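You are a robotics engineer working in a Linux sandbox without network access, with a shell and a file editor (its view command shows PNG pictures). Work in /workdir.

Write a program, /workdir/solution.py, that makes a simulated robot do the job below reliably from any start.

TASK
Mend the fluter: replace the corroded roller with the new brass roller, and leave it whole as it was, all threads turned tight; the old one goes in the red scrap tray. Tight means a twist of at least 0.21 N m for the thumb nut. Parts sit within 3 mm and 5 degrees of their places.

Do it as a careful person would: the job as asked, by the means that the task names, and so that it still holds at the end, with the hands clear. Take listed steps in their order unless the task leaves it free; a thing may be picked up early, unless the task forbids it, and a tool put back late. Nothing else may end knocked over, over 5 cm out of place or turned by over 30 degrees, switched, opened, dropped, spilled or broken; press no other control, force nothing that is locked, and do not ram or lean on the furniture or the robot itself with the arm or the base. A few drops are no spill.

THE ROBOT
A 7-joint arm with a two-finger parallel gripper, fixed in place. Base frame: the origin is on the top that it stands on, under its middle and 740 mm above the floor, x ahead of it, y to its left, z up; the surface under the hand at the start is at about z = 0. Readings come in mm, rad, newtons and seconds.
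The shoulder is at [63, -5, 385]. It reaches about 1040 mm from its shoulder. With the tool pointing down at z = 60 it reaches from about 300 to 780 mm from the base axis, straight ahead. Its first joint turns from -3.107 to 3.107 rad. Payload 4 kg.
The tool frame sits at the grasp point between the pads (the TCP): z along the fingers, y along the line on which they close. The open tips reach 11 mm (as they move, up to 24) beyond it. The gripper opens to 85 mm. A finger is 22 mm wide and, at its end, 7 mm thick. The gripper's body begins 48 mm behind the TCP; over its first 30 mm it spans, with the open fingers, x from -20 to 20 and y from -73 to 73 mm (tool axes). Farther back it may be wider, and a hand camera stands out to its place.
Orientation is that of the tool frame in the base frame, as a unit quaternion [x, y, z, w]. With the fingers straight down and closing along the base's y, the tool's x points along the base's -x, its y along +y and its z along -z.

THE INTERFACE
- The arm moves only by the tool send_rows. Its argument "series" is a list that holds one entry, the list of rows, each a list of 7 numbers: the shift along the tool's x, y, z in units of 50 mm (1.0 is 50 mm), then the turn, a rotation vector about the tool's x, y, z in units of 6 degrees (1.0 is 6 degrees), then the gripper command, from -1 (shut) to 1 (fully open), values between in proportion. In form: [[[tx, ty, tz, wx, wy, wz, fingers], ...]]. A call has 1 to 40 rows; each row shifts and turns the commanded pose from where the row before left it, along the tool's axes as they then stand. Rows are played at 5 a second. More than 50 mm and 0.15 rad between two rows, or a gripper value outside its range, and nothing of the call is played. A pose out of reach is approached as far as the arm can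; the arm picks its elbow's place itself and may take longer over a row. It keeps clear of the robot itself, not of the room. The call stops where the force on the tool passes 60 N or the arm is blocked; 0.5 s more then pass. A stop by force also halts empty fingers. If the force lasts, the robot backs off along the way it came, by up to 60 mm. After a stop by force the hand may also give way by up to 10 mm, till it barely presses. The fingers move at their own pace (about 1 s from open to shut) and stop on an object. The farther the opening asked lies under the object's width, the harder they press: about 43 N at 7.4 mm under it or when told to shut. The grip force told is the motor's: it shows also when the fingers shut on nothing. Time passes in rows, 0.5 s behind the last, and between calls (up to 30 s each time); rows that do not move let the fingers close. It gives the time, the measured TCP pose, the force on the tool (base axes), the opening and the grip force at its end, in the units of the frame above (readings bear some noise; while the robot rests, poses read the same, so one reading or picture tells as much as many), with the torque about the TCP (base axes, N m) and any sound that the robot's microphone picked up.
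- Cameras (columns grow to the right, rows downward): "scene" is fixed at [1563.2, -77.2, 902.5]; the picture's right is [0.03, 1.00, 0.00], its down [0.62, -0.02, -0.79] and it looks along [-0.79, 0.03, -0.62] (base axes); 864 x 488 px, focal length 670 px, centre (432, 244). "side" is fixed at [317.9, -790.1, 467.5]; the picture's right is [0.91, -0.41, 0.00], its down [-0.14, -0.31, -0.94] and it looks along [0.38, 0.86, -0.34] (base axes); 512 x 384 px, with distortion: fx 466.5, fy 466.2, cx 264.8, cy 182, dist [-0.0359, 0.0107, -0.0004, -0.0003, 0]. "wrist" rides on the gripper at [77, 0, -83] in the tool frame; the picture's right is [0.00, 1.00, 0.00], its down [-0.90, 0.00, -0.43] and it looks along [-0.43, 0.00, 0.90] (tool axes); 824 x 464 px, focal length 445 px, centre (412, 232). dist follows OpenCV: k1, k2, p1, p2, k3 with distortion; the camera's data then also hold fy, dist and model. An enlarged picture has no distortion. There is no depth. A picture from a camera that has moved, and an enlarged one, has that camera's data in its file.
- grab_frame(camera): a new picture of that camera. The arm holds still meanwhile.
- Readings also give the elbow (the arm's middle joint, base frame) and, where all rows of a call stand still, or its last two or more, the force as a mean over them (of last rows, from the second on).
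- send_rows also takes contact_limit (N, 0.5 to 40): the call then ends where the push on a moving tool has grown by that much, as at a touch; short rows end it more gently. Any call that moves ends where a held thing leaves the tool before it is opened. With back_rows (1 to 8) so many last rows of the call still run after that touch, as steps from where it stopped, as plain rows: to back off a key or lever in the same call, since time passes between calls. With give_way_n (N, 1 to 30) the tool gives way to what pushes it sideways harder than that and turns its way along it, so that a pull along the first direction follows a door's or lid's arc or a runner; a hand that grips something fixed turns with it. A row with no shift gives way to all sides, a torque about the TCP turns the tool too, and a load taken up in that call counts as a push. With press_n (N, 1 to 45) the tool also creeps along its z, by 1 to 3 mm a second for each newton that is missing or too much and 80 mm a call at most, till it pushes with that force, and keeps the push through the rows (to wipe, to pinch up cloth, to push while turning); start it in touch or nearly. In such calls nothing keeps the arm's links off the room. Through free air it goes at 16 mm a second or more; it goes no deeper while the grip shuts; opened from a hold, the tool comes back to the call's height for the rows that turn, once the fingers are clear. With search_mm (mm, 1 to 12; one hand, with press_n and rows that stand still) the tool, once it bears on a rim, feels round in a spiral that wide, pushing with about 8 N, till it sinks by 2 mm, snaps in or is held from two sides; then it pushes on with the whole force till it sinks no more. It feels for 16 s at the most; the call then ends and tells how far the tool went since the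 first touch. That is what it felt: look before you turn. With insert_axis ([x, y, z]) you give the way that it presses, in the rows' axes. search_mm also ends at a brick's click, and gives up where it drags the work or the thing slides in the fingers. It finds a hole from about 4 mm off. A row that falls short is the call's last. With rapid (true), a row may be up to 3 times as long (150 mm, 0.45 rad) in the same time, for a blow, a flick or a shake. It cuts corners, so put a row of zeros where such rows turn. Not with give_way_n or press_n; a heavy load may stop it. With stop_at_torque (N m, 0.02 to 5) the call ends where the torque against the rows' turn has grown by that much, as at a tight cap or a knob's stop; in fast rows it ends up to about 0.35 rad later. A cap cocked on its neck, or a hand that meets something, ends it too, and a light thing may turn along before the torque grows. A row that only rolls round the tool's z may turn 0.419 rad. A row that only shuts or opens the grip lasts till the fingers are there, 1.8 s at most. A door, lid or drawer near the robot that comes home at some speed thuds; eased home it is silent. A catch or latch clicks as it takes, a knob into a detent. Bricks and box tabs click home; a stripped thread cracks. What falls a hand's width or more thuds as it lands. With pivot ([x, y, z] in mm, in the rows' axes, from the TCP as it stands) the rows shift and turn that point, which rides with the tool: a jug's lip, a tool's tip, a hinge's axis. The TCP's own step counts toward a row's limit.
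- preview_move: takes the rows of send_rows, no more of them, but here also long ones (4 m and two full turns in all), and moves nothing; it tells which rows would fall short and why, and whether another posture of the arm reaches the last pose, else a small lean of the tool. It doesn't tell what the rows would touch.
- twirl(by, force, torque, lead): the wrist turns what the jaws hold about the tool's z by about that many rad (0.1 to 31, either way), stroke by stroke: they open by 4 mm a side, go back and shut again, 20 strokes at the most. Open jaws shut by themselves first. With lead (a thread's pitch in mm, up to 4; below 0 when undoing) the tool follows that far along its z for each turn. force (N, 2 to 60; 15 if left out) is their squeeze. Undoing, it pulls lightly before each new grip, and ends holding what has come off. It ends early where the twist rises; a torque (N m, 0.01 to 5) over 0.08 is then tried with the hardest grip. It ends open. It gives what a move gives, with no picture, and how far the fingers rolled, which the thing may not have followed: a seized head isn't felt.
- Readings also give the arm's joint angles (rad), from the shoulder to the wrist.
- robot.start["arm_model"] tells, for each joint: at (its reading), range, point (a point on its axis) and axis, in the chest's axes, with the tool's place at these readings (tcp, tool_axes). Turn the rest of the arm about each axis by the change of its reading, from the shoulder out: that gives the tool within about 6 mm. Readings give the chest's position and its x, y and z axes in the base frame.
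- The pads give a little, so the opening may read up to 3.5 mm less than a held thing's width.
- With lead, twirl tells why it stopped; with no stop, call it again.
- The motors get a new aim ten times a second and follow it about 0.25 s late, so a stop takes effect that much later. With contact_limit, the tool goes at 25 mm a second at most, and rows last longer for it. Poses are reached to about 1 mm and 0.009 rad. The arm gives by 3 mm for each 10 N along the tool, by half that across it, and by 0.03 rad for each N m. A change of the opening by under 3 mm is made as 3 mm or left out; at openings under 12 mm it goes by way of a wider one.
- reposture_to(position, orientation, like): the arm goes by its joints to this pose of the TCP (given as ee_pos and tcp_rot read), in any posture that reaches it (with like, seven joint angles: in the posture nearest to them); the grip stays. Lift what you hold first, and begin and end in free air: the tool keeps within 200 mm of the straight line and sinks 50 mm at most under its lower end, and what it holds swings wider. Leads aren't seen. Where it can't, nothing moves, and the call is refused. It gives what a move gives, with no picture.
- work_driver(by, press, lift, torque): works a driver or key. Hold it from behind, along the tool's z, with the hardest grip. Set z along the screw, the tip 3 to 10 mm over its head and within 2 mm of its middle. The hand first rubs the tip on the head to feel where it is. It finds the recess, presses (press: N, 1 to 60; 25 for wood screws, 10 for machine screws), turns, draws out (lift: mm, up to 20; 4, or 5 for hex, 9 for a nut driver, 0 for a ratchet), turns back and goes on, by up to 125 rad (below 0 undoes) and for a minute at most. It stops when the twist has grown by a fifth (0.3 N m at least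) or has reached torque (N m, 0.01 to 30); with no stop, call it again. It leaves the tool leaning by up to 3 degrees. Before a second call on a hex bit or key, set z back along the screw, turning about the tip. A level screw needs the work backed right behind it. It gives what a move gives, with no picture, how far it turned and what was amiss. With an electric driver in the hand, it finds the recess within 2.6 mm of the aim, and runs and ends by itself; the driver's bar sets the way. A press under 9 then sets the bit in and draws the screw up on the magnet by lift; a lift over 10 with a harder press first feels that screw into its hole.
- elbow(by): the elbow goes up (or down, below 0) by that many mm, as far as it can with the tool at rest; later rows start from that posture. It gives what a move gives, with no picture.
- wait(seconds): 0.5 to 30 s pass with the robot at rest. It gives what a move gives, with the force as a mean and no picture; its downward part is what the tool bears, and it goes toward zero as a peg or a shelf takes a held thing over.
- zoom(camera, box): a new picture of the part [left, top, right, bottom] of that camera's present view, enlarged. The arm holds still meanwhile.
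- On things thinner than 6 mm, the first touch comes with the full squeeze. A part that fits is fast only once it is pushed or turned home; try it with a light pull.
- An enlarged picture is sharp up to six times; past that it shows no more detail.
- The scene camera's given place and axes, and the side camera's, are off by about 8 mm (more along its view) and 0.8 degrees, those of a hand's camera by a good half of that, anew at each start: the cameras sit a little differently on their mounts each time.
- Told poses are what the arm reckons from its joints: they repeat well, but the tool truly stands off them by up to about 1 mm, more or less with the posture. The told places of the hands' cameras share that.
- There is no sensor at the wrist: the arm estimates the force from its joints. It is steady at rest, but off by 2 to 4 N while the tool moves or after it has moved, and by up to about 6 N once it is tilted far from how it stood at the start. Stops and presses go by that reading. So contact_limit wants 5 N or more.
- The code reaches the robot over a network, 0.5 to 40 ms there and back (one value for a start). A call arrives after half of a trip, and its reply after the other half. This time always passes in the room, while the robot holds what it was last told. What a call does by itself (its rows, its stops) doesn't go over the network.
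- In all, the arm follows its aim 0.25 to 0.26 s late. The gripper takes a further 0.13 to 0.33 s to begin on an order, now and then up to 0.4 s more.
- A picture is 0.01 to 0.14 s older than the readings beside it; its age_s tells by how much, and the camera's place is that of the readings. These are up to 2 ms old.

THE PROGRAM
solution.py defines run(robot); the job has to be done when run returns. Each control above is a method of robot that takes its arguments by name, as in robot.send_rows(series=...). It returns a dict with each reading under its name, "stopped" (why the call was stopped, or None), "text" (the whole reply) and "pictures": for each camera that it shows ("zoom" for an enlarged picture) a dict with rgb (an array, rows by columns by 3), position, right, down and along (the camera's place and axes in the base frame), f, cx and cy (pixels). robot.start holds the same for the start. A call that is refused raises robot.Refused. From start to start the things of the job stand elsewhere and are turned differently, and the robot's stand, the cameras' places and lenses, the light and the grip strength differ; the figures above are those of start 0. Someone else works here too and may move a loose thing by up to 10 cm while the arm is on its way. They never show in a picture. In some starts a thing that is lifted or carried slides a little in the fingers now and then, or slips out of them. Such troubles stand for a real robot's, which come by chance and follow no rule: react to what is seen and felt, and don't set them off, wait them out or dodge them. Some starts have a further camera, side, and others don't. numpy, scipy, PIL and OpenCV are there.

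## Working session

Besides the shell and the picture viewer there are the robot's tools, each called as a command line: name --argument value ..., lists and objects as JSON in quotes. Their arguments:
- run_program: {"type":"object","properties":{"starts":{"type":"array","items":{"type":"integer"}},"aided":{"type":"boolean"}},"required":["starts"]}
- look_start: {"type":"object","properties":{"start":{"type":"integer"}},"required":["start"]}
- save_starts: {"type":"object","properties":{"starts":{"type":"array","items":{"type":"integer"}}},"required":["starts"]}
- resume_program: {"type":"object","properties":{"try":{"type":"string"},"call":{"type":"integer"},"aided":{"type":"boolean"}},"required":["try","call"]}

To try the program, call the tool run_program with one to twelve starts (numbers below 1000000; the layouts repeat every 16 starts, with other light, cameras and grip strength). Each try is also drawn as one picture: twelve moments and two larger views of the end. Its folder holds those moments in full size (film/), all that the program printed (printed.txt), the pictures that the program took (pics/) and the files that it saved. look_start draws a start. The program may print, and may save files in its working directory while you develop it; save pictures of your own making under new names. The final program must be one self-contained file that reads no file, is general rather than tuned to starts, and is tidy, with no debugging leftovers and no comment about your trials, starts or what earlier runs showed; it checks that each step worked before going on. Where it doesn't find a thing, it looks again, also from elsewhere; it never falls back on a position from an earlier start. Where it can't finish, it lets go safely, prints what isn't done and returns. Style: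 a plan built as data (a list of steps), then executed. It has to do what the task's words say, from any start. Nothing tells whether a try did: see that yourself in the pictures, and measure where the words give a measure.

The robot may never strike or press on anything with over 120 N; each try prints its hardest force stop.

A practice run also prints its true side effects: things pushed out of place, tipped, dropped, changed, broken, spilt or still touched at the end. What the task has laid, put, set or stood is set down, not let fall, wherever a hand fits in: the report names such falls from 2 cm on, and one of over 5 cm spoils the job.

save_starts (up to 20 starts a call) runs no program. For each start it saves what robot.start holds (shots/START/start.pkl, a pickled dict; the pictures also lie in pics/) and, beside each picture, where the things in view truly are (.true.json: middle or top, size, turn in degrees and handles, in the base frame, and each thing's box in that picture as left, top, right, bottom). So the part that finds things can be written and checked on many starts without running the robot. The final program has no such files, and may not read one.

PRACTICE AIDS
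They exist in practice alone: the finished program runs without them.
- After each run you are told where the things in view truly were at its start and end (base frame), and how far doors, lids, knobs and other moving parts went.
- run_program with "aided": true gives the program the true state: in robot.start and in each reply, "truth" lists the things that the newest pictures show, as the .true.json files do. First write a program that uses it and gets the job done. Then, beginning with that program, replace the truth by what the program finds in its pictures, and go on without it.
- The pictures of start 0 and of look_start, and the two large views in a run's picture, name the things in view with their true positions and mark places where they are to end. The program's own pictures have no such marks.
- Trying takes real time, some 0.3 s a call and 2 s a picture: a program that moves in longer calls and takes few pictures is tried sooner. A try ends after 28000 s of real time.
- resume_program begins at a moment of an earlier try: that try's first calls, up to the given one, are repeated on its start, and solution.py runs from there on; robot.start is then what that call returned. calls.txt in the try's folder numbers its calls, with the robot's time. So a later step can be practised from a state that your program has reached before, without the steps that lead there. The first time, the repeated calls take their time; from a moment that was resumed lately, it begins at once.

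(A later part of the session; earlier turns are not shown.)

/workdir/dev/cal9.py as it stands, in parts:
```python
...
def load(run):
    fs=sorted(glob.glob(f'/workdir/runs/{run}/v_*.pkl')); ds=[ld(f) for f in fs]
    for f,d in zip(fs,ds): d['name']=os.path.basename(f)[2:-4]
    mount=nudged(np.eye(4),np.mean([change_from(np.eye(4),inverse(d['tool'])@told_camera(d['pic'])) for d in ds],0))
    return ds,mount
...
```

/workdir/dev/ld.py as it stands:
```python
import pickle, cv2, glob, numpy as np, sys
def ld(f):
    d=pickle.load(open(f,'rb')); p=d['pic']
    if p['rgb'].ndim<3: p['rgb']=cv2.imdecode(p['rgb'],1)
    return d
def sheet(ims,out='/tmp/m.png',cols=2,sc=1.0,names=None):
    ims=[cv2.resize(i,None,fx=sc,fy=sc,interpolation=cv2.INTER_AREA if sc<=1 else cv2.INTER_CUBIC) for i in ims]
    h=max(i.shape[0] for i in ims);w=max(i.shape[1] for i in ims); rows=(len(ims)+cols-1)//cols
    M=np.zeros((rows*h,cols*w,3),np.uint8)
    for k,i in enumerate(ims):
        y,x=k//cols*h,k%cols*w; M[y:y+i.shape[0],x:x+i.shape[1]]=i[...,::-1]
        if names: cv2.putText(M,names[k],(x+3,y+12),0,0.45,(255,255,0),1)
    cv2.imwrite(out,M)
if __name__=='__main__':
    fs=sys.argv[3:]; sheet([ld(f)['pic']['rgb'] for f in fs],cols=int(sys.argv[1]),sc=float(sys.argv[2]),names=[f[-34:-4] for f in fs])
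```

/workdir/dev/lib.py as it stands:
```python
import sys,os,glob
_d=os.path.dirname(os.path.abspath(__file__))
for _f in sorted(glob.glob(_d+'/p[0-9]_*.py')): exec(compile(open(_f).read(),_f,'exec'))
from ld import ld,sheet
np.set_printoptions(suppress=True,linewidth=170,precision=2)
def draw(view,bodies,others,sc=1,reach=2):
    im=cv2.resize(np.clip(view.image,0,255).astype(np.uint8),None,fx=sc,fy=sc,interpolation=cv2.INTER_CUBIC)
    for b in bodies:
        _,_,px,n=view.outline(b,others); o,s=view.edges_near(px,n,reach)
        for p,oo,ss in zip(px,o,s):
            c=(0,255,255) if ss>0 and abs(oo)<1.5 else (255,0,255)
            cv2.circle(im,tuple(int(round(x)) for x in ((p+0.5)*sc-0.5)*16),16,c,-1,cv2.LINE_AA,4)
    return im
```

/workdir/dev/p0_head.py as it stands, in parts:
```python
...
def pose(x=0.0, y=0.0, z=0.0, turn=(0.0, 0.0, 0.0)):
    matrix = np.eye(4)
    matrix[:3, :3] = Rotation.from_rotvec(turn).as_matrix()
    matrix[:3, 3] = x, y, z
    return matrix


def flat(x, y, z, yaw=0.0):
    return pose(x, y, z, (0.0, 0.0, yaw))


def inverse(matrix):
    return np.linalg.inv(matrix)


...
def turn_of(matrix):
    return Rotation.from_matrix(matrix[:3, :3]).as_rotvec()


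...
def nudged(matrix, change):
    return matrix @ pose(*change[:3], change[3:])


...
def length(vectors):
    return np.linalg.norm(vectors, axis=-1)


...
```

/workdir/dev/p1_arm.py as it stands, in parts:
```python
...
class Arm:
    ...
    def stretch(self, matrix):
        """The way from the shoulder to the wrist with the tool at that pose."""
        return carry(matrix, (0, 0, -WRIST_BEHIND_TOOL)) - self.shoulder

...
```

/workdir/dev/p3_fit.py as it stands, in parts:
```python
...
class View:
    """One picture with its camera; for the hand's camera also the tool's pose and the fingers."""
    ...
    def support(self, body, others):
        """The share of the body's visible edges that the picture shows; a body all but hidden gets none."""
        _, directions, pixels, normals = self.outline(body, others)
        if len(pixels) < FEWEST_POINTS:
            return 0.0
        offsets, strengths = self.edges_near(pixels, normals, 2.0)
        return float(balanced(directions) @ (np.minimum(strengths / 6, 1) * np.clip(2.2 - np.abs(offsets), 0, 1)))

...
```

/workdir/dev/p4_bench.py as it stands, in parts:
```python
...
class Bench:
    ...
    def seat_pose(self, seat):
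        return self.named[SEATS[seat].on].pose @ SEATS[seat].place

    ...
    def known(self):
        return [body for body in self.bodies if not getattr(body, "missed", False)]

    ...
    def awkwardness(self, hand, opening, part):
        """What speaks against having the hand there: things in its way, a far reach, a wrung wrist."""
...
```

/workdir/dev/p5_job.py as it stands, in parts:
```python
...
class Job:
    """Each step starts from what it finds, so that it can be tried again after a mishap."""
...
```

run_program --starts '[0,1]' --aided true

```text
start 0: the program ran to its end; ended at 818 s after 295 calls; force stops 0; side effects: none; picture: runs/011_start0/film.png
truly, at the start (base frame, mm): new brass roller middle [722.0, 49.0, 33.0], turned 45.0 degrees; top roller middle [565.0, -99.0, 72.0], turned 45.0 degrees; green yoke middle [559.0, -106.0, 88.0], turned 45.0 degrees; thumb nut middle [508.0, -133.0, 106.0], turned 45.0 degrees; thumb nut middle [610.0, -79.0, 106.0], turned 45.0 degrees; corroded roller middle [558.0, -106.0, 46.0], turned 45.0 degrees; red scrap tray top [792.0, -21.0, 13.0], turned 45.0 degrees; fluter leaflet middle [353.0, 88.0, 133.0], turned 40.0 degrees
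truly, at the end (base frame, mm): new brass roller middle [560.0, -106.0, 46.0], turned 45.0 degrees; top roller middle [566.0, -99.0, 72.0], turned 45.0 degrees; green yoke middle [559.0, -106.0, 88.0], turned 45.0 degrees; thumb nut middle [508.0, -133.0, 106.0], turned 9.0 degrees; thumb nut middle [610.0, -79.0, 106.0], turned 24.0 degrees; corroded roller middle [787.0, -29.0, 26.0], turned 46.0 degrees; red scrap tray top [792.0, -21.0, 13.0], turned 45.0 degrees; fluter frame middle [559.0, -106.0, 60.0], turned 45.0 degrees; fluter work board middle [569.0, -117.0, 20.0], turned 45.0 degrees; red scrap tray middle [792.0, -21.0, 22.0], turned 45.0 degrees; fluter leaflet middle [353.0, 88.0, 133.0], turned 40.0 degrees
0.0 
 233  441.6   inspect knob-side nut 0.99 [55.0, -17.4, 121.0, 0.0, -0.0] ERR [-0.2, 0.0, 0.0] yaw 3.0 tilt 0 | F [-0.2, -0.2, 0.1, 0.0] ERR [-0.2, 0.3, 0.1] yaw -0.0 
 233  441.6 STEP 12 tighten knob-side nut knob-side stud
 235  444.9     feel False [54.8, -17.6, 132.6, -48.0, -0.2] goal z 133.0 [1.3, 0.0, 1.0]
 242  465.1    STOP stopped in row 13: the torque grew by the amount asked; the commanded pose is now the measured one [1.7, -0.1, 0.0]
 244  474.1    twirl fingers rolled: 13.614 | strokes: 5 [609.6, -79.2, 128.4]
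 245  535.5    twirl fingers rolled: 12.566 | strokes: 5 [609.6, -79.1, 126.5]
 246  596.4    twirl fingers rolled: 1.658 | strokes: 3 | stopped: the twist at the wrist rose to the torque asked for [609.6, -79.5, 125.2]
 251  628.9   inspect knob-side nut 0.97 [54.7, -17.5, 113.0, 0.0, -0.0] ERR [-0.5, -0.1, 0.0] yaw 21.0 tilt 0 | F [-0.3, -0.3, 0.1, 0.0] ERR [-0.3, 0.2, 0.1] yaw -0.0 
 251  628.9 STEP 13 move far nut far stud
 254  631.8   inspect far nut 0.97 [-45.6, 104.5, 23.0, -0.0, -0.0] ERR [-0.2, 0.4, 0.0] yaw -26.1 tilt 0 | F [-0.3, -0.8, 0.1, 0.1] ERR [-0.3, -0.3, 0.1] yaw 0.0 
 256  635.4     feel False [-46.1, 104.7, 34.1, -23.8, -0.1] goal z 35.0 [1.4, 0.4, 1.3]
 257  636.9     grip 29.2 42.8 [-46.1, 104.7, 34.2, -23.8, -0.1]
 261  642.6   held far nut firm 0.95 [-0.3, 0.3, 11.9, -0.0] ERR [0.1, 1.1, -0.5] yaw -47.9 tilt 0
 263  649.2     feel True [-55.0, 16.5, 134.6, -59.8, 0.2] goal z 129.0 [1.4, 0.2, 0.1]
 263  649.2   lower far nut far stud True | F [-0.2, -0.5, 0.1, 0.0] ERR [-0.2, -0.0, 0.1] yaw -0.1
 267  653.2   inspect far nut 0.94 [-55.2, 16.4, 121.1, 0.0, -0.0] ERR [-0.1, -0.0, 0.1] yaw 13.9 tilt 0 | F [-0.2, -0.5, 0.1, 0.0] ERR [-0.2, -0.0, 0.1] yaw -0.1
 267  653.2 STEP 14 tighten far nut far stud
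 269  656.6     feel False [-55.3, 16.5, 132.3, -60.2, -0.0] goal z 133.1 [2.2, 0.1, 1.2]
 285  699.5    STOP stopped in row 8: the torque grew by the amount asked; the commanded pose is now the measured one [0.7, 0.3, 0.0]
 287  705.1    twirl fingers rolled: 14.992 | strokes: 6 [507.5, -133.0, 126.6]
 288  768.5    twirl fingers rolled: 5.48 | strokes: 4 | stopped: the twist at the wrist rose to the torque asked for [507.8, -133.4, 125.8]
 293  815.0   inspect far nut 0.91 [-55.3, 16.7, 113.0, 0.0, -0.0] ERR [-0.2, 0.3, 0.0] yaw 35.9 tilt 0 | F [-0.2, -0.5, 0.1, 0.0] ERR [-0.2, -0.0, 0.1] yaw -0.1
 293  815.0 STEP 15 withdraw
The fluter is mended, and the corroded roller lies in the scrap tray.
 295  818.4 END

start 1: the program ran to its end; ended at 458 s after 241 calls; force stops 0; side effects: none; picture: runs/011_start1/film.png
truly, at the start (base frame, mm): new brass roller middle [476.0, 545.0, 33.0], turned 90.0 degrees; top roller middle [469.0, 329.0, 72.0], turned 90.0 degrees; green yoke middle [470.0, 320.0, 88.0], turned 90.0 degrees; thumb nut middle [453.0, 265.0, 106.0], turned 90.0 degrees; thumb nut middle [487.0, 375.0, 106.0], turned 90.0 degrees; corroded roller middle [470.0, 320.0, 46.0], turned 90.0 degrees; red scrap tray top [575.0, 545.0, 13.0], turned 90.0 degrees; fluter leaflet middle [186.0, 332.0, 133.0], turned 95.0 degrees; fluter frame middle [470.0, 320.0, 60.0], turned 90.0 degrees
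truly, at the end (base frame, mm): new brass roller middle [475.0, 547.0, 33.0], turned 90.0 degrees; top roller middle [376.0, 95.0, 33.0], turned 90.0 degrees; green yoke middle [476.0, 84.0, 23.0], turned 90.0 degrees; thumb nut middle [365.0, 275.0, 16.0], turned 39.0 degrees; thumb nut middle [365.0, 365.0, 16.0], turned 89.0 degrees; corroded roller middle [441.0, 541.0, 22.0], turned 91.0 degrees; red scrap tray top [575.0, 545.0, 13.0], turned 90.0 degrees; red scrap tray middle [575.0, 545.0, 22.0], turned 90.0 degrees; fluter frame middle [470.0, 320.0, 60.0], turned 90.0 degrees; fluter work board middle [485.0, 320.0, 20.0], turned 90.0 degrees; fluter leaflet middle [186.0, 332.0, 133.0], turned 95.0 degrees
51.1, -103.8, 48.2, 0.9, 3.0] goal z 38.0 [0.4, -0.8, -1.7]
 210  406.8   lower corroded roller scrap tray False | F [0.1, 0.2, 0.0, -0.1] ERR [0.7, -0.0, 0.0] yaw -0.1 
 213  410.4   inspect tray 0.42 [242.7, -105.5, 9.0, 0.4, -0.0] ERR [18.3, -0.7, -0.0] yaw 0.4 tilt 0 | F [0.1, 0.2, 0.0, -0.1] ERR [0.7, -0.0, 0.0] yaw -0.1 
 215  412.4    REACH ['out of reach, approached as far as the arm can: row 3 (row 3: joint 4 at its end (1 is at the shoulder); short by 1.0 mm and 0.07 rad)']
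 215  413.6 !! TROUBLE in find the arm did not get where it was sent (out of reach) [227.6, -85.2, 288.7, -16.6, 2.7] 25.2
 217  414.9    STOP stopped in row 5: the held thing left the tool; the commanded pose is now the measured one [0.3, -1.3, -0.9]
 217  417.2 !! TROUBLE in lower the part slipped out of the fingers [225.1, 95.2, 166.8, -0.4, 3.2] 0.0
 221  421.5   inspect corroded roller 0.40 [232.4, 95.3, 33.0, -0.2, -0.0] ERR [12.0, 66.0, 11.0] yaw -1.2 tilt 147 | F [0.1, 0.2, 0.0, -0.1] ERR [0.7, -0.0, 0.0] yaw -0.1 
 224  426.7   spot corroded roller 0.92 [221.3, 28.3, 22.0, 0.5, 0.0] ERR [0.9, -0.9, 0.0] yaw -0.5 tilt 147
 227  432.7   inspect corroded roller 0.88 [221.7, 29.8, 21.9, 0.8, 0.0] ERR [1.3, 0.5, -0.1] yaw -0.2 tilt 147 | F [0.1, 0.2, 0.0, -0.1] ERR [0.7, -0.0, 0.0] yaw -0.1 
 229  435.3     feel True [222.3, 30.8, 60.4, 1.0, 0.0] goal z 34.9 [-1.1, -1.1, 2.2]
 229  435.3 !! TROUBLE in reach_for the fingers met something on their way to the corroded roller [222.3, 30.8, 60.4, 1.0, 0.0] 40.0
 234  443.7   spot corroded roller 0.86 [220.3, 29.0, 21.9, 0.6, 0.0] ERR [-0.1, -0.3, -0.1] yaw -0.4 tilt 147
 237  450.6   inspect corroded roller 0.87 [221.6, 29.4, 21.9, 0.8, 0.0] ERR [1.2, 0.2, -0.1] yaw -0.2 tilt 147 | F [0.1, 0.2, 0.0, -0.1] ERR [0.7, -0.0, 0.0] yaw -0.1 
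 239  453.4     feel True [222.7, 30.3, 61.1, 0.7, 0.0] goal z 34.9 [-1.4, -1.4, 1.2]
 239  453.4 !! TROUBLE in reach_for the fingers met something on their way to the corroded roller [222.7, 30.3, 61.1, 0.7, 0.0] 40.0
 239  453.4 !! FAILED the fingers met something on their way to the corroded roller
 239  453.4 STEP 8 recover
Stopped: the fingers met something on their way to the corroded roller. Not done:
  move corroded roller: scrap tray
  move brass roller: lower bearings
  move top roller: upper bearings
  move yoke: top of the frame
  move knob-side nut: knob-side stud
  tighten knob-side nut: knob-side stud
  move far nut: far stud
  tighten far nut: far stud
  withdraw 
 241  458.1 END
```

```bash
cd /workdir/runs; cut -c1-200 011_start1/printed.txt; echo; cut -c1-200 011_start0/printed.txt | head -90
```

```text
   0    0.0 STEP 0 survey
   8   14.1   spot tray 0.71 [224.0, -106.7, 9.0, -0.4, 0.0] ERR [-0.4, -1.9, 0.0] yaw -0.4 tilt 0
   8   14.1 survey True [470.2, 320.6, 90.0] E [-2.3, -3.4, -10.5, 2.4, -1.8, -2.7] ERR [0.6, -0.2, 0.0] yaw -0.0 tilt 0
   8   14.1 STEP 1 unscrew knob-side nut
  10   19.7   inspect knob-side nut 0.95 [54.2, -18.1, 113.0, 0.0, -0.0] ERR [-0.2, -1.3, 0.0] yaw 0.0 tilt 0 | F [0.0, -0.1, -0.0, 0.0] ERR [0.6, -0.3, -0.0] yaw 0.0 
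  12   23.2     feel False [54.1, -17.9, 124.7, -47.7, -0.1] goal z 125.0 [0.1, -1.8, -0.2]
  44  119.4     comes_off True [54.1, -17.8, 137.8, 94.4, -0.2]
  46  121.6 STEP 2 move knob-side nut knob-side mat
  49  127.3   held knob-side nut SLID 0.95 [0.7, -0.2, 13.7, -1.8] ERR [0.5, 0.0, 0.1] yaw -34.9 tilt 0
  51  131.6     feel True [44.8, 105.6, 37.2, -35.9, -1.5] goal z 32.7 [0.5, 0.2, 0.7]
  51  131.6   lower knob-side nut knob-side mat True | F [0.0, -0.1, -0.0, 0.0] ERR [0.6, -0.3, -0.0] yaw 0.0 
  55  135.0   inspect knob-side nut 0.95 [45.4, 105.1, 23.0, -0.0, -0.0] ERR [1.0, -0.1, 0.0] yaw 1.0 tilt 0 | F [-0.1, -1.0, 0.0, -0.0] ERR [0.5, -1.2, 0.0] yaw -0.0 
  55  135.0 STEP 3 unscrew far nut
  58  138.6   inspect far nut 0.88 [-54.9, 16.6, 113.0, -0.2, -0.0] ERR [0.7, -0.6, 0.0] yaw -0.2 tilt 0 | F [0.2, -0.5, 0.0, -0.2] ERR [0.8, -0.7, 0.0] yaw -0.2 
  60  142.9     feel False [-55.2, 17.0, 124.4, -60.3, 0.0] goal z 125.0 [-0.4, 0.3, -0.2]
  93  237.2     comes_off False [-55.1, 16.9, 135.1, 87.3, -0.2]
  98  249.8     comes_off True [-55.0, 17.1, 139.7, 87.0, -0.2]
 100  252.0 STEP 4 move far nut far mat
 103  256.9   held far nut SLID 0.95 [-0.8, -0.3, 15.8, -1.9] ERR [-0.9, 0.8, -1.9] yaw 39.0 tilt 0
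 105  261.1     feel False [-44.5, 105.0, 37.6, -12.0, -1.8] goal z 34.8 [-0.8, -1.2, 3.9]
 105  261.1   lower far nut far mat True | F [0.2, -0.5, 0.0, -0.2] ERR [0.8, -0.7, 0.0] yaw -0.2 
 111  267.7   inspect far nut 0.95 [-45.1, 105.7, 23.0, 0.0, -0.0] ERR [0.5, 0.5, 0.0] yaw 51.0 tilt 0 | F [0.0, 0.1, 0.0, -0.1] ERR [0.6, -0.1, 0.0] yaw -0.1 
 111  267.7 STEP 5 move yoke bars
 114  270.1   inspect yoke 0.86 [2.4, 0.7, 98.9, 0.1, 0.0] ERR [3.0, 0.5, 0.2] yaw 0.1 tilt 0 | F [-0.0, 0.1, -0.0, 0.1] ERR [0.6, -0.0, -0.0] yaw 0.1 
 116  273.6     feel False [2.3, 0.5, 107.4, -0.2, -0.1] goal z 106.9 [-0.7, -0.7, 0.4]
 117  275.8     grip 54.0 40.8 [2.3, 0.4, 107.4, -0.2, -0.1]
 122  281.6   held yoke SLID 0.89 [-1.8, -0.4, 7.7, -0.2] ERR [1.6, 0.4, 0.1] yaw 0.0 tilt 0
 124  286.7     feel True [-233.9, -5.4, 42.6, 0.0, -0.2] goal z 38.2 [1.3, -0.3, -1.1]
 124  286.7   lower yoke bars True | F [-0.0, 0.1, -0.0, 0.1] ERR [0.6, -0.0, -0.0] yaw 0.1 
 128  289.8   inspect yoke 0.92 [-235.5, -5.4, 34.5, -0.0, 0.0] ERR [1.1, 0.4, 0.7] yaw -0.0 tilt 0 | F [-0.0, 0.1, -0.0, 0.1] ERR [0.6, -0.0, -0.0] yaw 0.1 
 128  289.8 STEP 6 move top roller left cradle
 132  293.7   inspect top roller 0.77 [-0.3, 0.8, 72.0, -0.1, -0.0] ERR [-0.2, 0.6, 0.0] yaw -0.1 tilt 10 | F [-0.1, 0.0, 0.0, 0.0] ERR [0.5, -0.2, 0.0] yaw 0.0 t
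 134  297.0     feel False [-0.4, 0.9, 84.4, 0.0, -0.2] goal z 85.0 [0.0, -1.8, -0.4]
 135  298.5     grip 25.2 42.0 [-0.4, 0.5, 84.6, 0.0, -0.2]
 140  305.6   held top roller firm 0.79 [0.2, -0.3, 13.0, -0.0] ERR [-0.1, 0.5, -0.5] yaw 0.0 tilt 10
 142  310.6     feel True [-234.7, 94.6, 45.7, 0.0, 0.1] goal z 42.0 [1.7, 0.3, -2.4]
 142  310.6   lower top roller left cradle True | F [-0.1, 0.0, 0.0, 0.0] ERR [0.5, -0.2, 0.0] yaw 0.0 t
 146  314.0   inspect top roller 0.81 [-233.7, 94.5, 33.0, 0.0, 0.0] ERR [1.4, 0.3, 0.0] yaw 0.0 tilt 13 | F [-0.1, 0.0, 0.0, 0.0] ERR [0.5, -0.2, 0.0] yaw 0.0 t
 146  314.0 STEP 7 move corroded roller scrap tray
 150  319.5   inspect corroded roller 0.77 [0.1, 0.6, 46.0, -0.1, -0.0] ERR [0.7, 0.4, 0.0] yaw -0.1 tilt 13 | F [0.1, 0.2, 0.0, -0.1] ERR [0.7, -0.0, 0.0] yaw -0.1 
 152  323.0     feel False [0.2, 0.6, 58.7, 0.0, 0.1] goal z 59.0 [0.3, -1.0, 0.2]
 153  324.5     grip 25.2 41.4 [0.2, 0.4, 58.9, 0.0, 0.1]
 158  330.9   inspect tray 0.69 [225.2, -105.6, 9.0, 0.3, 0.0] ERR [0.8, -0.8, 0.0] yaw 0.3 tilt 0 | F [0.1, 0.2, 0.0, -0.1] ERR [0.7, -0.0, 0.0] yaw -0.1 
 160  332.5   held corroded roller firm 0.81 [-0.3, -0.3, 13.0, -0.0] ERR [0.8, 0.7, -0.6] yaw 0.7 tilt 13
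 161  332.5    REACH ['out of reach, approached as far as the arm can: row 3 (row 3: joint 4 at its end (1 is at the shoulder); short by 5.0 mm and 0.0 rad)']
 161  333.9 !! TROUBLE in lower the arm did not get where it was sent (out of reach) [213.4, -97.1, 72.8, 1.0, 0.2] 25.2
 166  339.4   held corroded roller firm 0.80 [-0.3, -0.3, 12.9, -0.0] ERR [0.1, -0.1, -0.1] yaw -0.1 tilt 13
 168  345.2     feel True [226.0, 94.2, 45.3, -0.2, -0.2] goal z 41.9 [0.1, -2.1, -0.8]
 168  345.2   lower corroded roller right cradle True | F [0.1, 0.2, 0.0, -0.1] ERR [0.7, -0.0, 0.0] yaw -0.1 
 174  352.1   inspect corroded roller 0.88 [226.5, 94.6, 33.0, -0.2, -0.0] ERR [1.1, 0.4, -0.0] yaw -0.2 tilt 13 | F [0.1, 0.2, 0.0, -0.1] ERR [0.7, -0.0, 0.0] yaw -0.1 
 176  355.5     feel False [226.6, 94.4, 45.9, -0.2, 0.1] goal z 46.0 [0.4, 0.6, 0.3]
 177  357.0     grip 25.2 42.1 [226.6, 94.5, 46.0, -0.2, 0.1]
 182  363.4   inspect tray 0.57 [224.8, -104.7, 9.0, 1.2, 0.0] ERR [0.4, 0.1, 0.0] yaw 1.2 tilt 0 | F [0.1, 0.2, 0.0, -0.1] ERR [0.7, -0.0, 0.0] yaw -0.1 
 185  368.4   spot tray 0.81 [223.6, -105.7, 9.0, -0.1, -0.0] ERR [-0.9, -1.0, -0.0] yaw -0.1 tilt 0
 188  374.1   inspect tray 0.64 [224.7, -104.9, 9.0, 0.3, -0.0] ERR [0.3, -0.1, -0.0] yaw 0.3 tilt 0 | F [0.1, 0.2, 0.0, -0.1] ERR [0.7, -0.0, 0.0] yaw -0.1 
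 191  376.8   spot tray 0.80 [240.4, -105.2, 9.0, 0.2, -0.0] ERR [16.0, -0.4, 0.0] yaw 0.2 tilt 0
 194  380.5   inspect tray 0.69 [247.5, -104.9, 9.0, 0.3, 0.0] ERR [23.0, -0.2, 0.0] yaw 0.3 tilt 0 | F [0.1, 0.2, 0.0, -0.1] ERR [0.7, -0.0, 0.0] yaw -0.1 
 196  382.0   held corroded roller SLID 0.86 [-0.2, -0.4, 16.5, 2.9] ERR [0.5, -0.1, 1.4] yaw 0.2 tilt 11
 198  388.6     feel True [254.3, -103.7, 53.0, 0.7, 3.4] goal z 38.2 [-1.9, -1.2, -1.5]
 200  391.4     feel True [255.5, -104.0, 52.0, 0.7, 3.1] goal z 38.2 [-1.6, -1.6, -2.9]
 202  395.0     feel True [253.6, -104.1, 51.7, 0.7, 3.2] goal z 38.1 [1.3, -2.1, -0.8]
 204  398.4     feel True [255.0, -106.5, 48.6, 0.7, 3.5] goal z 38.4 [0.2, -1.9, -0.4]
 206  401.0     feel True [254.1, -102.4, 48.4, 0.9, 3.4] goal z 37.9 [0.8, -0.7, -1.4]
 208  403.8     feel True [256.5, -104.5, 48.8, 0.9, 3.4] goal z 38.3 [0.2, -2.7, -1.7]
 210  406.8     feel True [251.1, -103.8, 48.2, 0.9, 3.0] goal z 38.0 [0.4, -0.8, -1.7]
 210  406.8   lower corroded roller scrap tray False | F [0.1, 0.2, 0.0, -0.1] ERR [0.7, -0.0, 0.0] yaw -0.1 
 213  410.4   inspect tray 0.42 [242.7, -105.5, 9.0, 0.4, -0.0] ERR [18.3, -0.7, -0.0] yaw 0.4 tilt 0 | F [0.1, 0.2, 0.0, -0.1] ERR [0.7, -0.0, 0.0] yaw -0.1 
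 215  412.4    REACH ['out of reach, approached as far as the arm can: row 3 (row 3: joint 4 at its end (1 is at the shoulder); short by 1.0 mm and 0.07 rad)']
 215  413.6 !! TROUBLE in find the arm did not get where it was sent (out of reach) [227.6, -85.2, 288.7, -16.6, 2.7] 25.2
 217  414.9    STOP stopped in row 5: the held thing left the tool; the commanded pose is now the measured one [0.3, -1.3, -0.9]
 217  417.2 !! TROUBLE in lower the part slipped out of the fingers [225.1, 95.2, 166.8, -0.4, 3.2] 0.0
 221  421.5   inspect corroded roller 0.40 [232.4, 95.3, 33.0, -0.2, -0.0] ERR [12.0, 66.0, 11.0] yaw -1.2 tilt 147 | F [0.1, 0.2, 0.0, -0.1] ERR [0.7, -0.0, 0.0] yaw -0.1 
 224  426.7   spot corroded roller 0.92 [221.3, 28.3, 22.0, 0.5, 0.0] ERR [0.9, -0.9, 0.0] yaw -0.5 tilt 147
 227  432.7   inspect corroded roller 0.88 [221.7, 29.8, 21.9, 0.8, 0.0] ERR [1.3, 0.5, -0.1] yaw -0.2 tilt 147 | F [0.1, 0.2, 0.0, -0.1] ERR [0.7, -0.0, 0.0] yaw -0.1 
 229  435.3     feel True [222.3, 30.8, 60.4, 1.0, 0.0] goal z 34.9 [-1.1, -1.1, 2.2]
 229  435.3 !! TROUBLE in reach_for the fingers met something on their way to the corroded roller [222.3, 30.8, 60.4, 1.0, 0.0] 40.0
 234  443.7   spot corroded roller 0.86 [220.3, 29.0, 21.9, 0.6, 0.0] ERR [-0.1, -0.3, -0.1] yaw -0.4 tilt 147
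 237  450.6   inspect corroded roller 0.87 [221.6, 29.4, 21.9, 0.8, 0.0] ERR [1.2, 0.2, -0.1] yaw -0.2 tilt 147 | F [0.1, 0.2, 0.0, -0.1] ERR [0.7, -0.0, 0.0] yaw -0.1 
 239  453.4     feel True [222.7, 30.3, 61.1, 0.7, 0.0] goal z 34.9 [-1.4, -1.4, 1.2]
 239  453.4 !! TROUBLE in reach_for the fingers met something on their way to the corroded roller [222.7, 30.3, 61.1, 0.7, 0.0] 40.0
 239  453.4 !! FAILED the fingers met something on their way to the corroded roller
 239  453.4 STEP 8 recover
Stopped: the fingers met something on their way to the corroded roller. Not done:
  move corroded roller: scrap tray
  move brass roller: lower bearings
  move top roller: upper bearings
  move yoke: top of the frame
  move knob-side nut: knob-side stud
  tighten knob-side nut: knob-side stud
  move far nut: far stud
  tighten far nut: far stud
  withdraw 
 241  458.1 END

   0    0.0 STEP 0 survey
   8   14.6   spot tray 0.91 [225.2, -105.1, 9.0, 0.0, -0.0] ERR [0.2, -0.2, 0.0] yaw -0.0 tilt 0
   8   14.6 survey True [558.6, -105.6, 44.9] E [-4.2, 1.0, 2.5, -3.3, 3.0, 4.7] ERR [-0.0, 0.5, 0.0] yaw -0.1 tilt 0
   8   14.6 STEP 1 unscrew knob-side nut
  10   20.1   inspect knob-side nut 0.97 [54.8, -17.2, 113.0, 0.0, -0.0] ERR [-0.4, 0.2, 0.0] yaw -0.0 tilt 0 | F [-0.3, -0.1, 0.0, 0.0] ERR [-0.3, 0.4, 0.0] yaw -0.0 
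  12   23.5     feel False [55.5, -17.3, 125.1, -47.8, -0.1] goal z 125.0 [0.7, 0.1, -0.3]
  44  120.0     comes_off True [54.8, -17.6, 138.0, 90.0, -0.2]
  46  122.2 STEP 2 move knob-side nut knob-side mat
  48  126.4    STOP stopped in row 5: the held thing left the tool; the commanded pose is now the measured one [0.5, 0.5, 0.0]
  48  127.6 !! TROUBLE in lower the part slipped out of the fingers [45.0, 104.9, 74.5, -47.7, -0.1] 0.0
  53  134.1   inspect knob-side nut 0.20 [47.1, 113.9, 121.0, 132.3, 0.0] ERR [3.3, 9.7, 98.0] yaw -43.8 tilt 0 | F [-0.5, -0.3, 0.0, 0.0] ERR [-0.6, 0.2, 0.0] yaw -0.1 
  56  137.3   spot knob-side nut 0.97 [44.2, 105.6, 23.0, 132.3, 0.0] ERR [0.5, 1.4, -0.0] yaw -43.7 tilt 0
  59  140.8   inspect knob-side nut 0.97 [43.6, 104.6, 23.0, 132.2, 0.0] ERR [-0.1, 0.4, 0.0] yaw -43.9 tilt 0 | F [-0.8, -0.8, 0.0, -0.1] ERR [-0.8, -0.2, 0.0] yaw -0.2
  59  140.8 STEP 3 unscrew far nut
  62  144.5   inspect far nut 0.91 [-55.3, 16.8, 113.0, -0.1, -0.0] ERR [-0.1, 0.4, 0.0] yaw -0.2 tilt 0 | F [-0.8, -0.8, 0.0, -0.1] ERR [-0.8, -0.2, 0.0] yaw -0.2
  64  148.6     feel False [-55.0, 16.5, 124.2, -60.1, -0.1] goal z 125.0 [0.7, 0.0, -0.2]
  96  240.4     comes_off True [-55.2, 16.0, 137.6, 81.6, 0.0]
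  98  242.8 STEP 4 move far nut far mat
 101  247.6   held far nut SLID 0.93 [1.4, 0.2, 12.5, 2.1] ERR [0.9, -0.3, 1.6] yaw -50.9 tilt 0
 103  251.7     feel True [-45.2, 104.9, 37.3, -23.8, -2.1] goal z 31.5 [0.4, 0.3, 1.3]
 103  251.7   lower far nut far mat True | F [-0.8, -0.8, 0.0, -0.1] ERR [-0.8, -0.2, 0.0] yaw -0.2
 107  255.3   inspect far nut 0.99 [-45.7, 104.8, 23.0, -0.0, -0.0] ERR [-0.3, 0.7, 0.0] yaw -26.1 tilt 0 | F [-0.5, -0.6, 0.0, 0.0] ERR [-0.5, -0.1, 0.0] yaw -0.0
 107  255.3 STEP 5 move yoke bars
 110  258.1   inspect yoke 0.95 [0.0, -0.7, 99.3, 0.0, -0.0] ERR [-0.0, -0.2, 0.5] yaw -0.0 tilt 0 | F [-0.6, -0.7, 0.0, 0.0] ERR [-0.6, -0.2, 0.0] yaw -0.1
 112  261.4     feel False [0.4, -0.9, 107.0, -0.2, 0.4] goal z 107.3 [0.3, 0.3, 0.6]
 113  263.4     grip 54.0 42.2 [0.4, -0.7, 107.2, -0.2, 0.4]
 118  270.7   held yoke SLID 1.00 [-0.1, 0.4, 13.0, -0.2] ERR [0.6, 0.5, 0.8] yaw -0.1 tilt 0
 120  275.7     feel True [-234.7, -5.0, 47.5, -0.0, -0.1] goal z 43.5 [0.4, 0.5, 2.3]
 120  275.7   lower yoke bars True | F [-0.6, -0.7, 0.0, 0.0] ERR [-0.6, -0.2, 0.0] yaw -0.1
 124  280.0   inspect yoke 1.00 [-235.0, -5.8, 34.5, -0.1, -0.0] ERR [0.5, -0.0, 0.7] yaw -0.1 tilt 0 | F [-0.6, -0.7, 0.0, 0.0] ERR [-0.6, -0.2, 0.0] yaw -0.1
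 124  280.0 STEP 6 move top roller left cradle
 128  285.3   inspect top roller 0.89 [-0.5, -0.2, 72.0, -0.0, -0.0] ERR [-0.2, -0.5, -0.0] yaw -0.1 tilt 10 | F [-0.3, -0.9, 0.0, 0.0] ERR [-0.3, -0.3, 0.0] yaw -0.0
 130  288.8     feel False [-0.3, -0.1, 84.3, 0.1, -0.1] goal z 85.0 [1.4, -1.2, 1.1]
 131  290.3     grip 25.2 42.6 [-0.4, -0.1, 84.0, 0.1, -0.1]
 136  296.7   held top roller firm 0.89 [0.2, 0.4, 12.9, -0.0] ERR [-0.1, 0.4, -0.8] yaw -0.0 tilt 11
 138  302.0     feel True [-235.4, 94.9, 45.5, -0.0, -0.2] goal z 41.9 [2.4, -0.6, -2.2]
 138  302.0   lower top roller left cradle True | F [-0.3, -0.9, 0.0, 0.0] ERR [-0.3, -0.3, 0.0] yaw -0.0
 142  305.8   inspect top roller 0.87 [-235.1, 94.1, 33.0, 0.0, 0.0] ERR [0.1, -0.6, -0.0] yaw -0.0 tilt 13 | F [-0.3, -0.9, 0.0, 0.0] ERR [-0.3, -0.3, 0.0] yaw -0.0
 142  305.8 STEP 7 move corroded roller scrap tray
 146  310.0   inspect corroded roller 0.83 [-0.2, -0.4, 46.0, 0.0, -0.0] ERR [-0.2, 0.1, 0.0] yaw -0.0 tilt 13 | F [0.0, -0.7, 0.0, -0.0] ERR [0.0, -0.2, 0.0] yaw -0.1 
 148  313.3     feel False [0.4, -0.9, 59.3, 0.1, 0.1] goal z 59.0 [0.3, -0.6, 0.9]
 149  314.8     grip 25.2 42.8 [0.3, -0.8, 59.3, 0.1, 0.1]
 154  321.4   inspect tray 0.70 [220.7, -105.1, 9.0, 0.0, -0.0] ERR [-4.3, -0.2, -0.0] yaw -0.0 tilt 0 | F [0.0, -0.7, 0.0, -0.0] ERR [0.0, -0.2, 0.0] yaw -0.1 
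 156  323.0   held corroded roller firm 0.90 [-0.2, 0.5, 12.9, -0.0] ERR [0.9, 0.2, -0.1] yaw -0.0 tilt 13
 158  329.8     feel True [216.4, -106.1, 38.7, 0.6, 0.1] goal z 34.9 [0.3, 0.1, -0.5]
 158  329.8   lower corroded roller scrap tray True | F [0.0, -0.7, 0.0, -0.0] ERR [0.0, -0.2, 0.0] yaw -0.1 
 162  333.3   inspect corroded roller 0.95 [216.0, -107.1, 25.9, 0.5, 0.0] ERR [0.2, -0.1, -0.1] yaw -0.5 tilt 11 | F [0.0, -0.7, 0.0, -0.0] ERR [0.0, -0.2, 0.0] yaw -0.1 
 162  333.3 STEP 8 move brass roller lower bearings
 166  337.3   inspect brass roller 0.95 [224.7, -6.0, 32.9, 0.1, 0.0] ERR [-0.2, -0.0, -0.1] yaw -0.0 tilt 13 | F [0.0, -0.7, 0.0, -0.0] ERR [0.0, -0.2, 0.0] yaw -0.1 
 168  340.8     feel False [224.9, -6.1, 45.5, -0.0, 0.1] goal z 45.9 [0.8, -0.1, 0.1]
 169  342.3     grip 25.2 42.5 [225.2, -5.3, 45.3, 0.1, 0.1]
 174  348.7   held brass roller firm 0.97 [-0.2, 0.5, 12.9, -0.0] ERR [-0.2, -0.1, -0.3] yaw -0.1 tilt 11
 177  359.4     feel True [0.4, -0.2, 59.1, 0.1, 0.1] goal z 55.0 [0.8, -0.3, -1.7]
 177  359.4   lower brass roller lower bearings True | F [0.1, -0.6, 0.0, -0.0] ERR [0.1, -0.1, 0.0] yaw -0.1 
 181  363.2   inspect brass roller 0.90 [0.3, -0.9, 46.0, -0.0, -0.0] ERR [-0.4, 0.3, 0.0] yaw -0.1 tilt 13 | F [0.0, -0.5, 0.0, -0.0] ERR [0.0, 0.0, 0.0] yaw -0.1 t
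 181  363.2 STEP 9 move top roller upper bearings
 185  367.4   inspect top roller 0.92 [-235.3, 94.2, 32.9, 0.0, 0.0] ERR [-0.1, -0.4, -0.1] yaw -0.0 tilt 13 | F [0.0, -0.5, 0.0, -0.0] ERR [0.0, 0.0, 0.0] yaw -0.1 t
 187  370.9     feel False [-235.3, 94.5, 45.8, 0.1, 0.3] goal z 45.9 [1.2, 0.7, -0.1]
 188  372.8     grip 25.2 42.2 [-235.1, 94.5, 45.7, 0.1, 0.1]
 193  380.8   held top roller firm 0.97 [0.2, 0.5, 13.0, -0.0] ERR [-0.3, -0.5, -0.5] yaw -0.0 tilt 13
 195  388.2     feel True [0.0, -0.2, 84.8, -0.0, -0.1] goal z 81.1 [0.7, -0.6, -1.3]
 195  388.2   lower top roller upper bearings True | F [0.2, -0.8, 0.0, -0.0] ERR [0.2, -0.2, 0.0] yaw -0.1 
 199  391.8   inspect top roller 0.88 [0.4, -0.9, 72.0, 0.1, -0.0] ERR [-0.1, -0.4, 0.0] yaw 0.1 tilt 13 | F [0.1, -0.7, 0.0, -0.0] ERR [0.1, -0.2, 0.0] yaw -0.1 
 199  391.8 STEP 10 move yoke top of the frame
 203  396.2   inspect yoke 0.99 [-235.6, -5.6, 34.6, -0.1, -0.1] ERR [-0.1, 0.2, 0.8] yaw -0.1 tilt 0 | F [0.1, -0.7, 0.0, -0.0] ERR [0.1, -0.2, 0.0] yaw -0.1 
 205  399.5     feel False [-235.5, -4.9, 42.4, -0.0, 0.0] goal z 42.6 [1.3, 1.4, 0.7]
 206  401.7     grip 54.0 41.6 [-235.5, -4.9, 42.6, 0.1, -0.1]
 211  408.3   held yoke firm 0.97 [0.6, 0.6, 7.9, -0.1] ERR [0.5, -0.3, 0.7] yaw -0.1 tilt 0
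 213  414.3     feel True [0.0, -0.8, 107.7, -0.0, -0.1] goal z 103.0 [1.2, 0.9, -2.0]
 213  414.3   lower yoke top of the frame True | F [0.1, -0.7, 0.0, -0.0] ERR [0.1, -0.2, 0.0] yaw -0.1 
 217  418.5   inspect yoke 0.92 [0.1, -1.0, 99.2, -0.0, -0.1] ERR [0.1, -0.5, 0.5] yaw -0.1 tilt 0 | F [-0.0, -0.6, 0.0, -0.0] ERR [0.0, -0.1, 0.0] yaw -0.1 
 217  418.5 STEP 11 move knob-side nut knob-side stud
 220  421.7   inspect knob-side nut 0.97 [43.5, 104.7, 23.0, 132.2, 0.0] ERR [-0.2, 0.6, 0.0] yaw -43.9 tilt 0 | F [-0.4, -0.9, 0.0, -0.0] ERR [-0.4, -0.4, 0.0] yaw -0.1
 222  425.1     feel False [43.4, 104.9, 34.8, -47.8, 0.0] goal z 35.0 [1.4, 0.3, 1.3]
 223  426.6     grip 28.8 43.0 [43.4, 104.8, 34.9, -47.8, 0.0]
 227  431.9   held knob-side nut firm 0.97 [-0.1, 0.3, 11.9, -0.0] ERR [-0.2, 0.9, 0.4] yaw -44.9 tilt 0
 229  438.0     feel True [54.8, -17.0, 132.3, -47.7, 0.0] goal z 129.0 [0.9, -0.2, 1.5]
 229  438.0   lower knob-side nut knob-side stud True | F [-0.3, -0.4, 0.0, 0.0] ERR [-0.3, 0.1, 0.0] yaw -0.0 
 233  441.6   inspect knob-side nut 0.99 [55.0, -17.4, 121.0, 0.0, -0.0] ERR [-0.2, 0.0, 0.0] yaw 3.0 tilt 0 | F [-0.2, -0.2, 0.1, 0.0] ERR [-0.2, 0.3, 0.1] yaw -0.0 
 233  441.6 STEP 12 tighten knob-side nut knob-side stud
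 235  444.9     feel False [54.8, -17.6, 132.6, -48.0, -0.2] goal z 133.0 [1.3, 0.0, 1.0]
 242  465.1    STOP stopped in row 13: the torque grew by the amount asked; the commanded pose is now the measured one [1.7, -0.1, 0.0]
 244  474.1    twirl fingers rolled: 13.614 | strokes: 5 [609.6, -79.2, 128.4]
 245  535.5    twirl fingers rolled: 12.566 | strokes: 5 [609.6, -79.1, 126.5]
 246  596.4    twirl fingers rolled: 1.658 | strokes: 3 | stopped: the twist at the wrist rose to the torque asked for [609.6, -79.5, 125.2]
 251  628.9   inspect knob-side nut 0.97 [54.7, -17.5, 113.0, 0.0, -0.0] ERR [-0.5, -0.1, 0.0] yaw 21.0 tilt 0 | F [-0.3, -0.3, 0.1, 0.0] ERR [-0.3, 0.2, 0.1] yaw -0.0 
 251  628.9 STEP 13 move far nut far stud
 254  631.8   inspect far nut 0.97 [-45.6, 104.5, 23.0, -0.0, -0.0] ERR [-0.2, 0.4, 0.0] yaw -26.1 tilt 0 | F [-0.3, -0.8, 0.1, 0.1] ERR [-0.3, -0.3, 0.1] yaw 0.0 
 256  635.4     feel False [-46.1, 104.7, 34.1, -23.8, -0.1] goal z 35.0 [1.4, 0.4, 1.3]
 257  636.9     grip 29.2 42.8 [-46.1, 104.7, 34.2, -23.8, -0.1]
```

View /workdir/runs/011_start1/film.png

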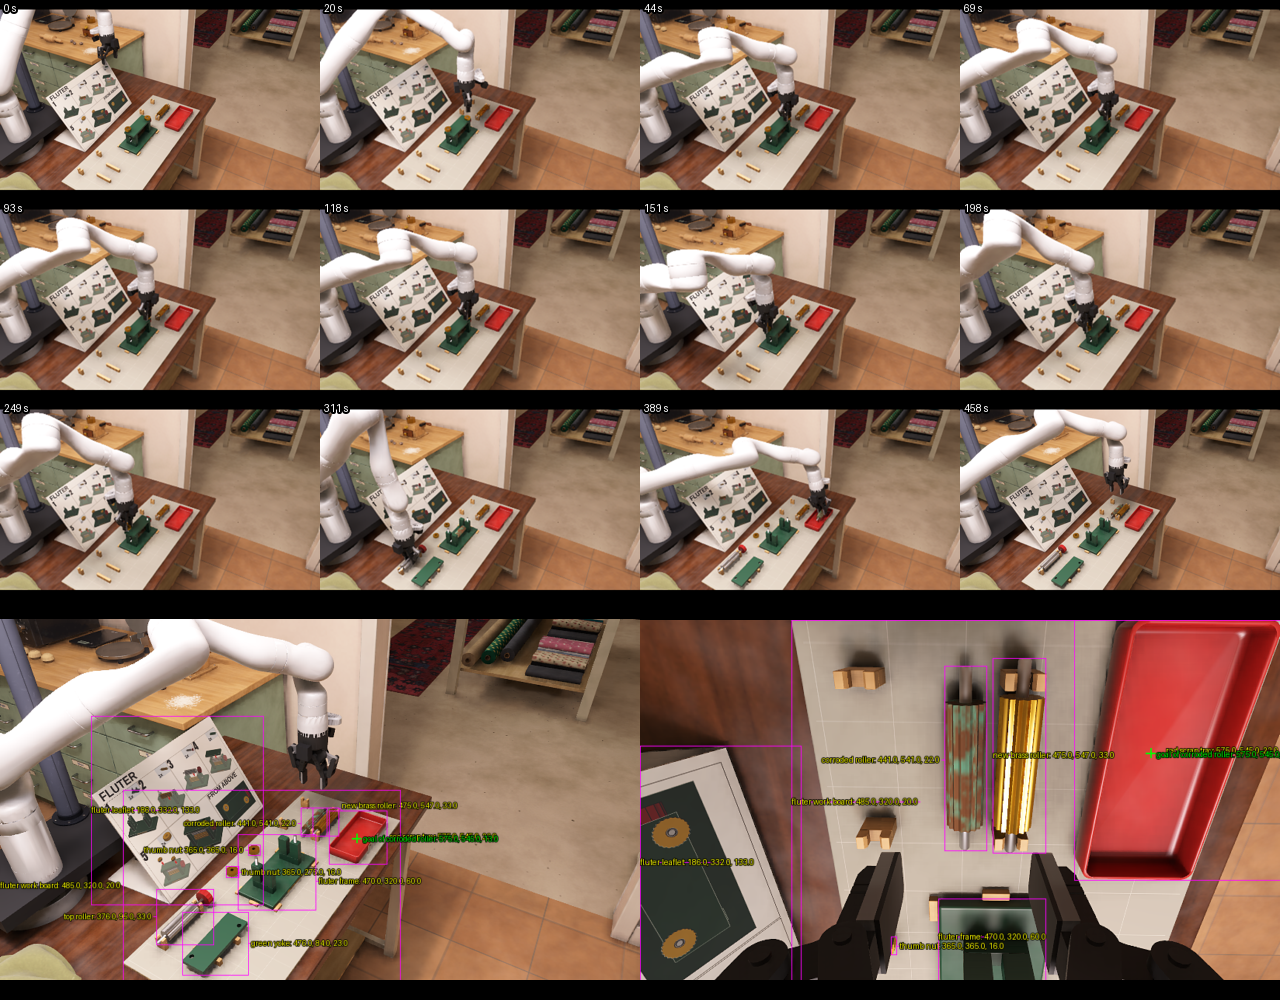

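```bash
cd /workdir/dev && cat > rs.py <<'E'
# replay saved states offline
from lib import *
import pickle,json,types
class FakeRobot:
    class Refused(Exception): pass
    def __init__(s): s.start=pickle.load(open('/workdir/shots/0/start.pkl','rb'))
def states(run): return pickle.load(open(f'/workdir/runs/{run}/states.pkl','rb'))
def picture(run,call):
    f=glob.glob(f'/workdir/runs/{run}/pics/{call:03d}_wrist.json')[0]; p=json.load(open(f))
    p['rgb']=cv2.imread(f[:-4]+'png')[...,::-1]; return p
def restore(run,call,S=None):
    st=(S or states(run))[call]; j=Job(FakeRobot()); b=j.bench
    for n,d in st['bodies'].items(): b.named[n].__dict__.update(copy.deepcopy(d))
    b.mounts,b.mount_error=st['mounts'],st['mount_error']; j.arm.aim=st['aim']
    j.arm.reading=dict(j.arm.reading,ee_pos=st['tool'][:3,3],tcp_rot=Rotation.from_matrix(st['tool'][:3,:3]).as_quat(),width=st['width'])
    try:
        v=View(picture(run,call),nudged(np.eye(4),np.median(b.mounts,axis=0)),st['width']); v.camera=v.told@b.mount_error
    except IndexError: v=None
    return j,v,st
TN={'yoke':'green yoke','top roller':'top roller','corroded roller':'corroded roller','brass roller':'new brass roller','tray':'red scrap tray','frame':'fluter frame','knob-side nut':'thumb nut','far nut':'thumb nut'}
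OFF={'yoke':(0,0,-10.75),'top roller':(9.5,0,0),'tray':(0,0,13),'frame':(0,0,60),'knob-side nut':(0,0,-7),'far nut':(0,0,-7)}
def true_pose(st,b):
    ts=[t for t in st['truth'] or [] if t['name']==TN[b.name] and 'centre' in t]
    if not ts: return None
    p=st['tool']@b.pose if b.held else b.pose
    t=min(ts,key=lambda t:length(p[:3,3]-t['centre']))
    return flat(*t['centre'],np.radians(t['yaw']))@pose(*-np.array(OFF.get(b.name,(0,0,0))))
E
ls ../runs/011_start1/pics | head -70 | tr '\n' ' '; cat ../runs/011_start1/pics/158_wrist.json | head -c 600
python3 - <<'E'
from rs import *
ims=[]
for run,call in (('011_start1',4),('011_start1',158),('011_start1',160),('011_start1',191),('011_start1',194),('011_start0',154)):
    j,v,st=restore(run,call); b=j.bench
    if call==4: continue
    b.tray.pose=true_pose(st,b.tray); ims.append(draw(v,[b.tray],b.known())); print(v.support(b.tray,b.known()))
j,v,st=restore('011_start1',114); b=j.bench; y=b.named['yoke']; ims.append(draw(v,[y],b.known())); print(v.support(y,b.known()))
sheet(ims,cols=2)
j,v,st=restore('011_start1',160); b=j.bench; p=j.held
for tw in p.kind.twins:
    h=b.seat_pose('scrap tray')@tw@inverse(p.pose); print(np.degrees(turn_of(tw)),b.awkwardness(h,33.4,p),length(j.arm.stretch(h)))
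E
```

```text
000_scene.json 000_scene.png 000_side.json 000_side.png 000_wrist.json 000_wrist.png 002_scene.json 002_scene.png 005_wrist.json 005_wrist.png 007_wrist.json 007_wrist.png 010_wrist.json 010_wrist.png 013_wrist.json 013_wrist.png 069_wrist.json 069_wrist.png 076_wrist.json 076_wrist.png 079_wrist.json 079_wrist.png 134_wrist.json 134_wrist.png 143_wrist.json 143_wrist.png 146_wrist.json 146_wrist.png 155_wrist.json 155_wrist.png 161_wrist.json 161_wrist.png 166_wrist.json 166_wrist.png 174_wrist.json 174_wrist.png 181_wrist.json 181_wrist.png 185_wrist.json 185_wrist.png 194_wrist.json 194_wrist.png 196_wrist.json 196_wrist.png 202_wrist.json 202_wrist.png 211_wrist.json 211_wrist.png 219_wrist.json 219_wrist.png 223_wrist.json 223_wrist.png 226_wrist.json 226_wrist.png 229_wrist.json 229_wrist.png 232_wrist.json 232_wrist.png 234_wrist.json 234_wrist.png 253_wrist.json 253_wrist.png 261_wrist.json 261_wrist.png 264_wrist.json 264_wrist.png 268_wrist.json 268_wrist.png 275_wrist.json 275_wrist.png cat: ../runs/011_start1/pics/158_wrist.json: No such file or directory
Traceback (most recent call last):
  File "<stdin>", line 6, in <module>
  File "/workdir/dev/lib.py", line 7, in draw
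    im=cv2.resize(np.clip(view.image,0,255).astype(np.uint8),None,fx=sc,fy=sc,interpolation=cv2.INTER_CUBIC)
                          ^^^^^^^^^^
AttributeError: 'NoneType' object has no attribute 'image'
```

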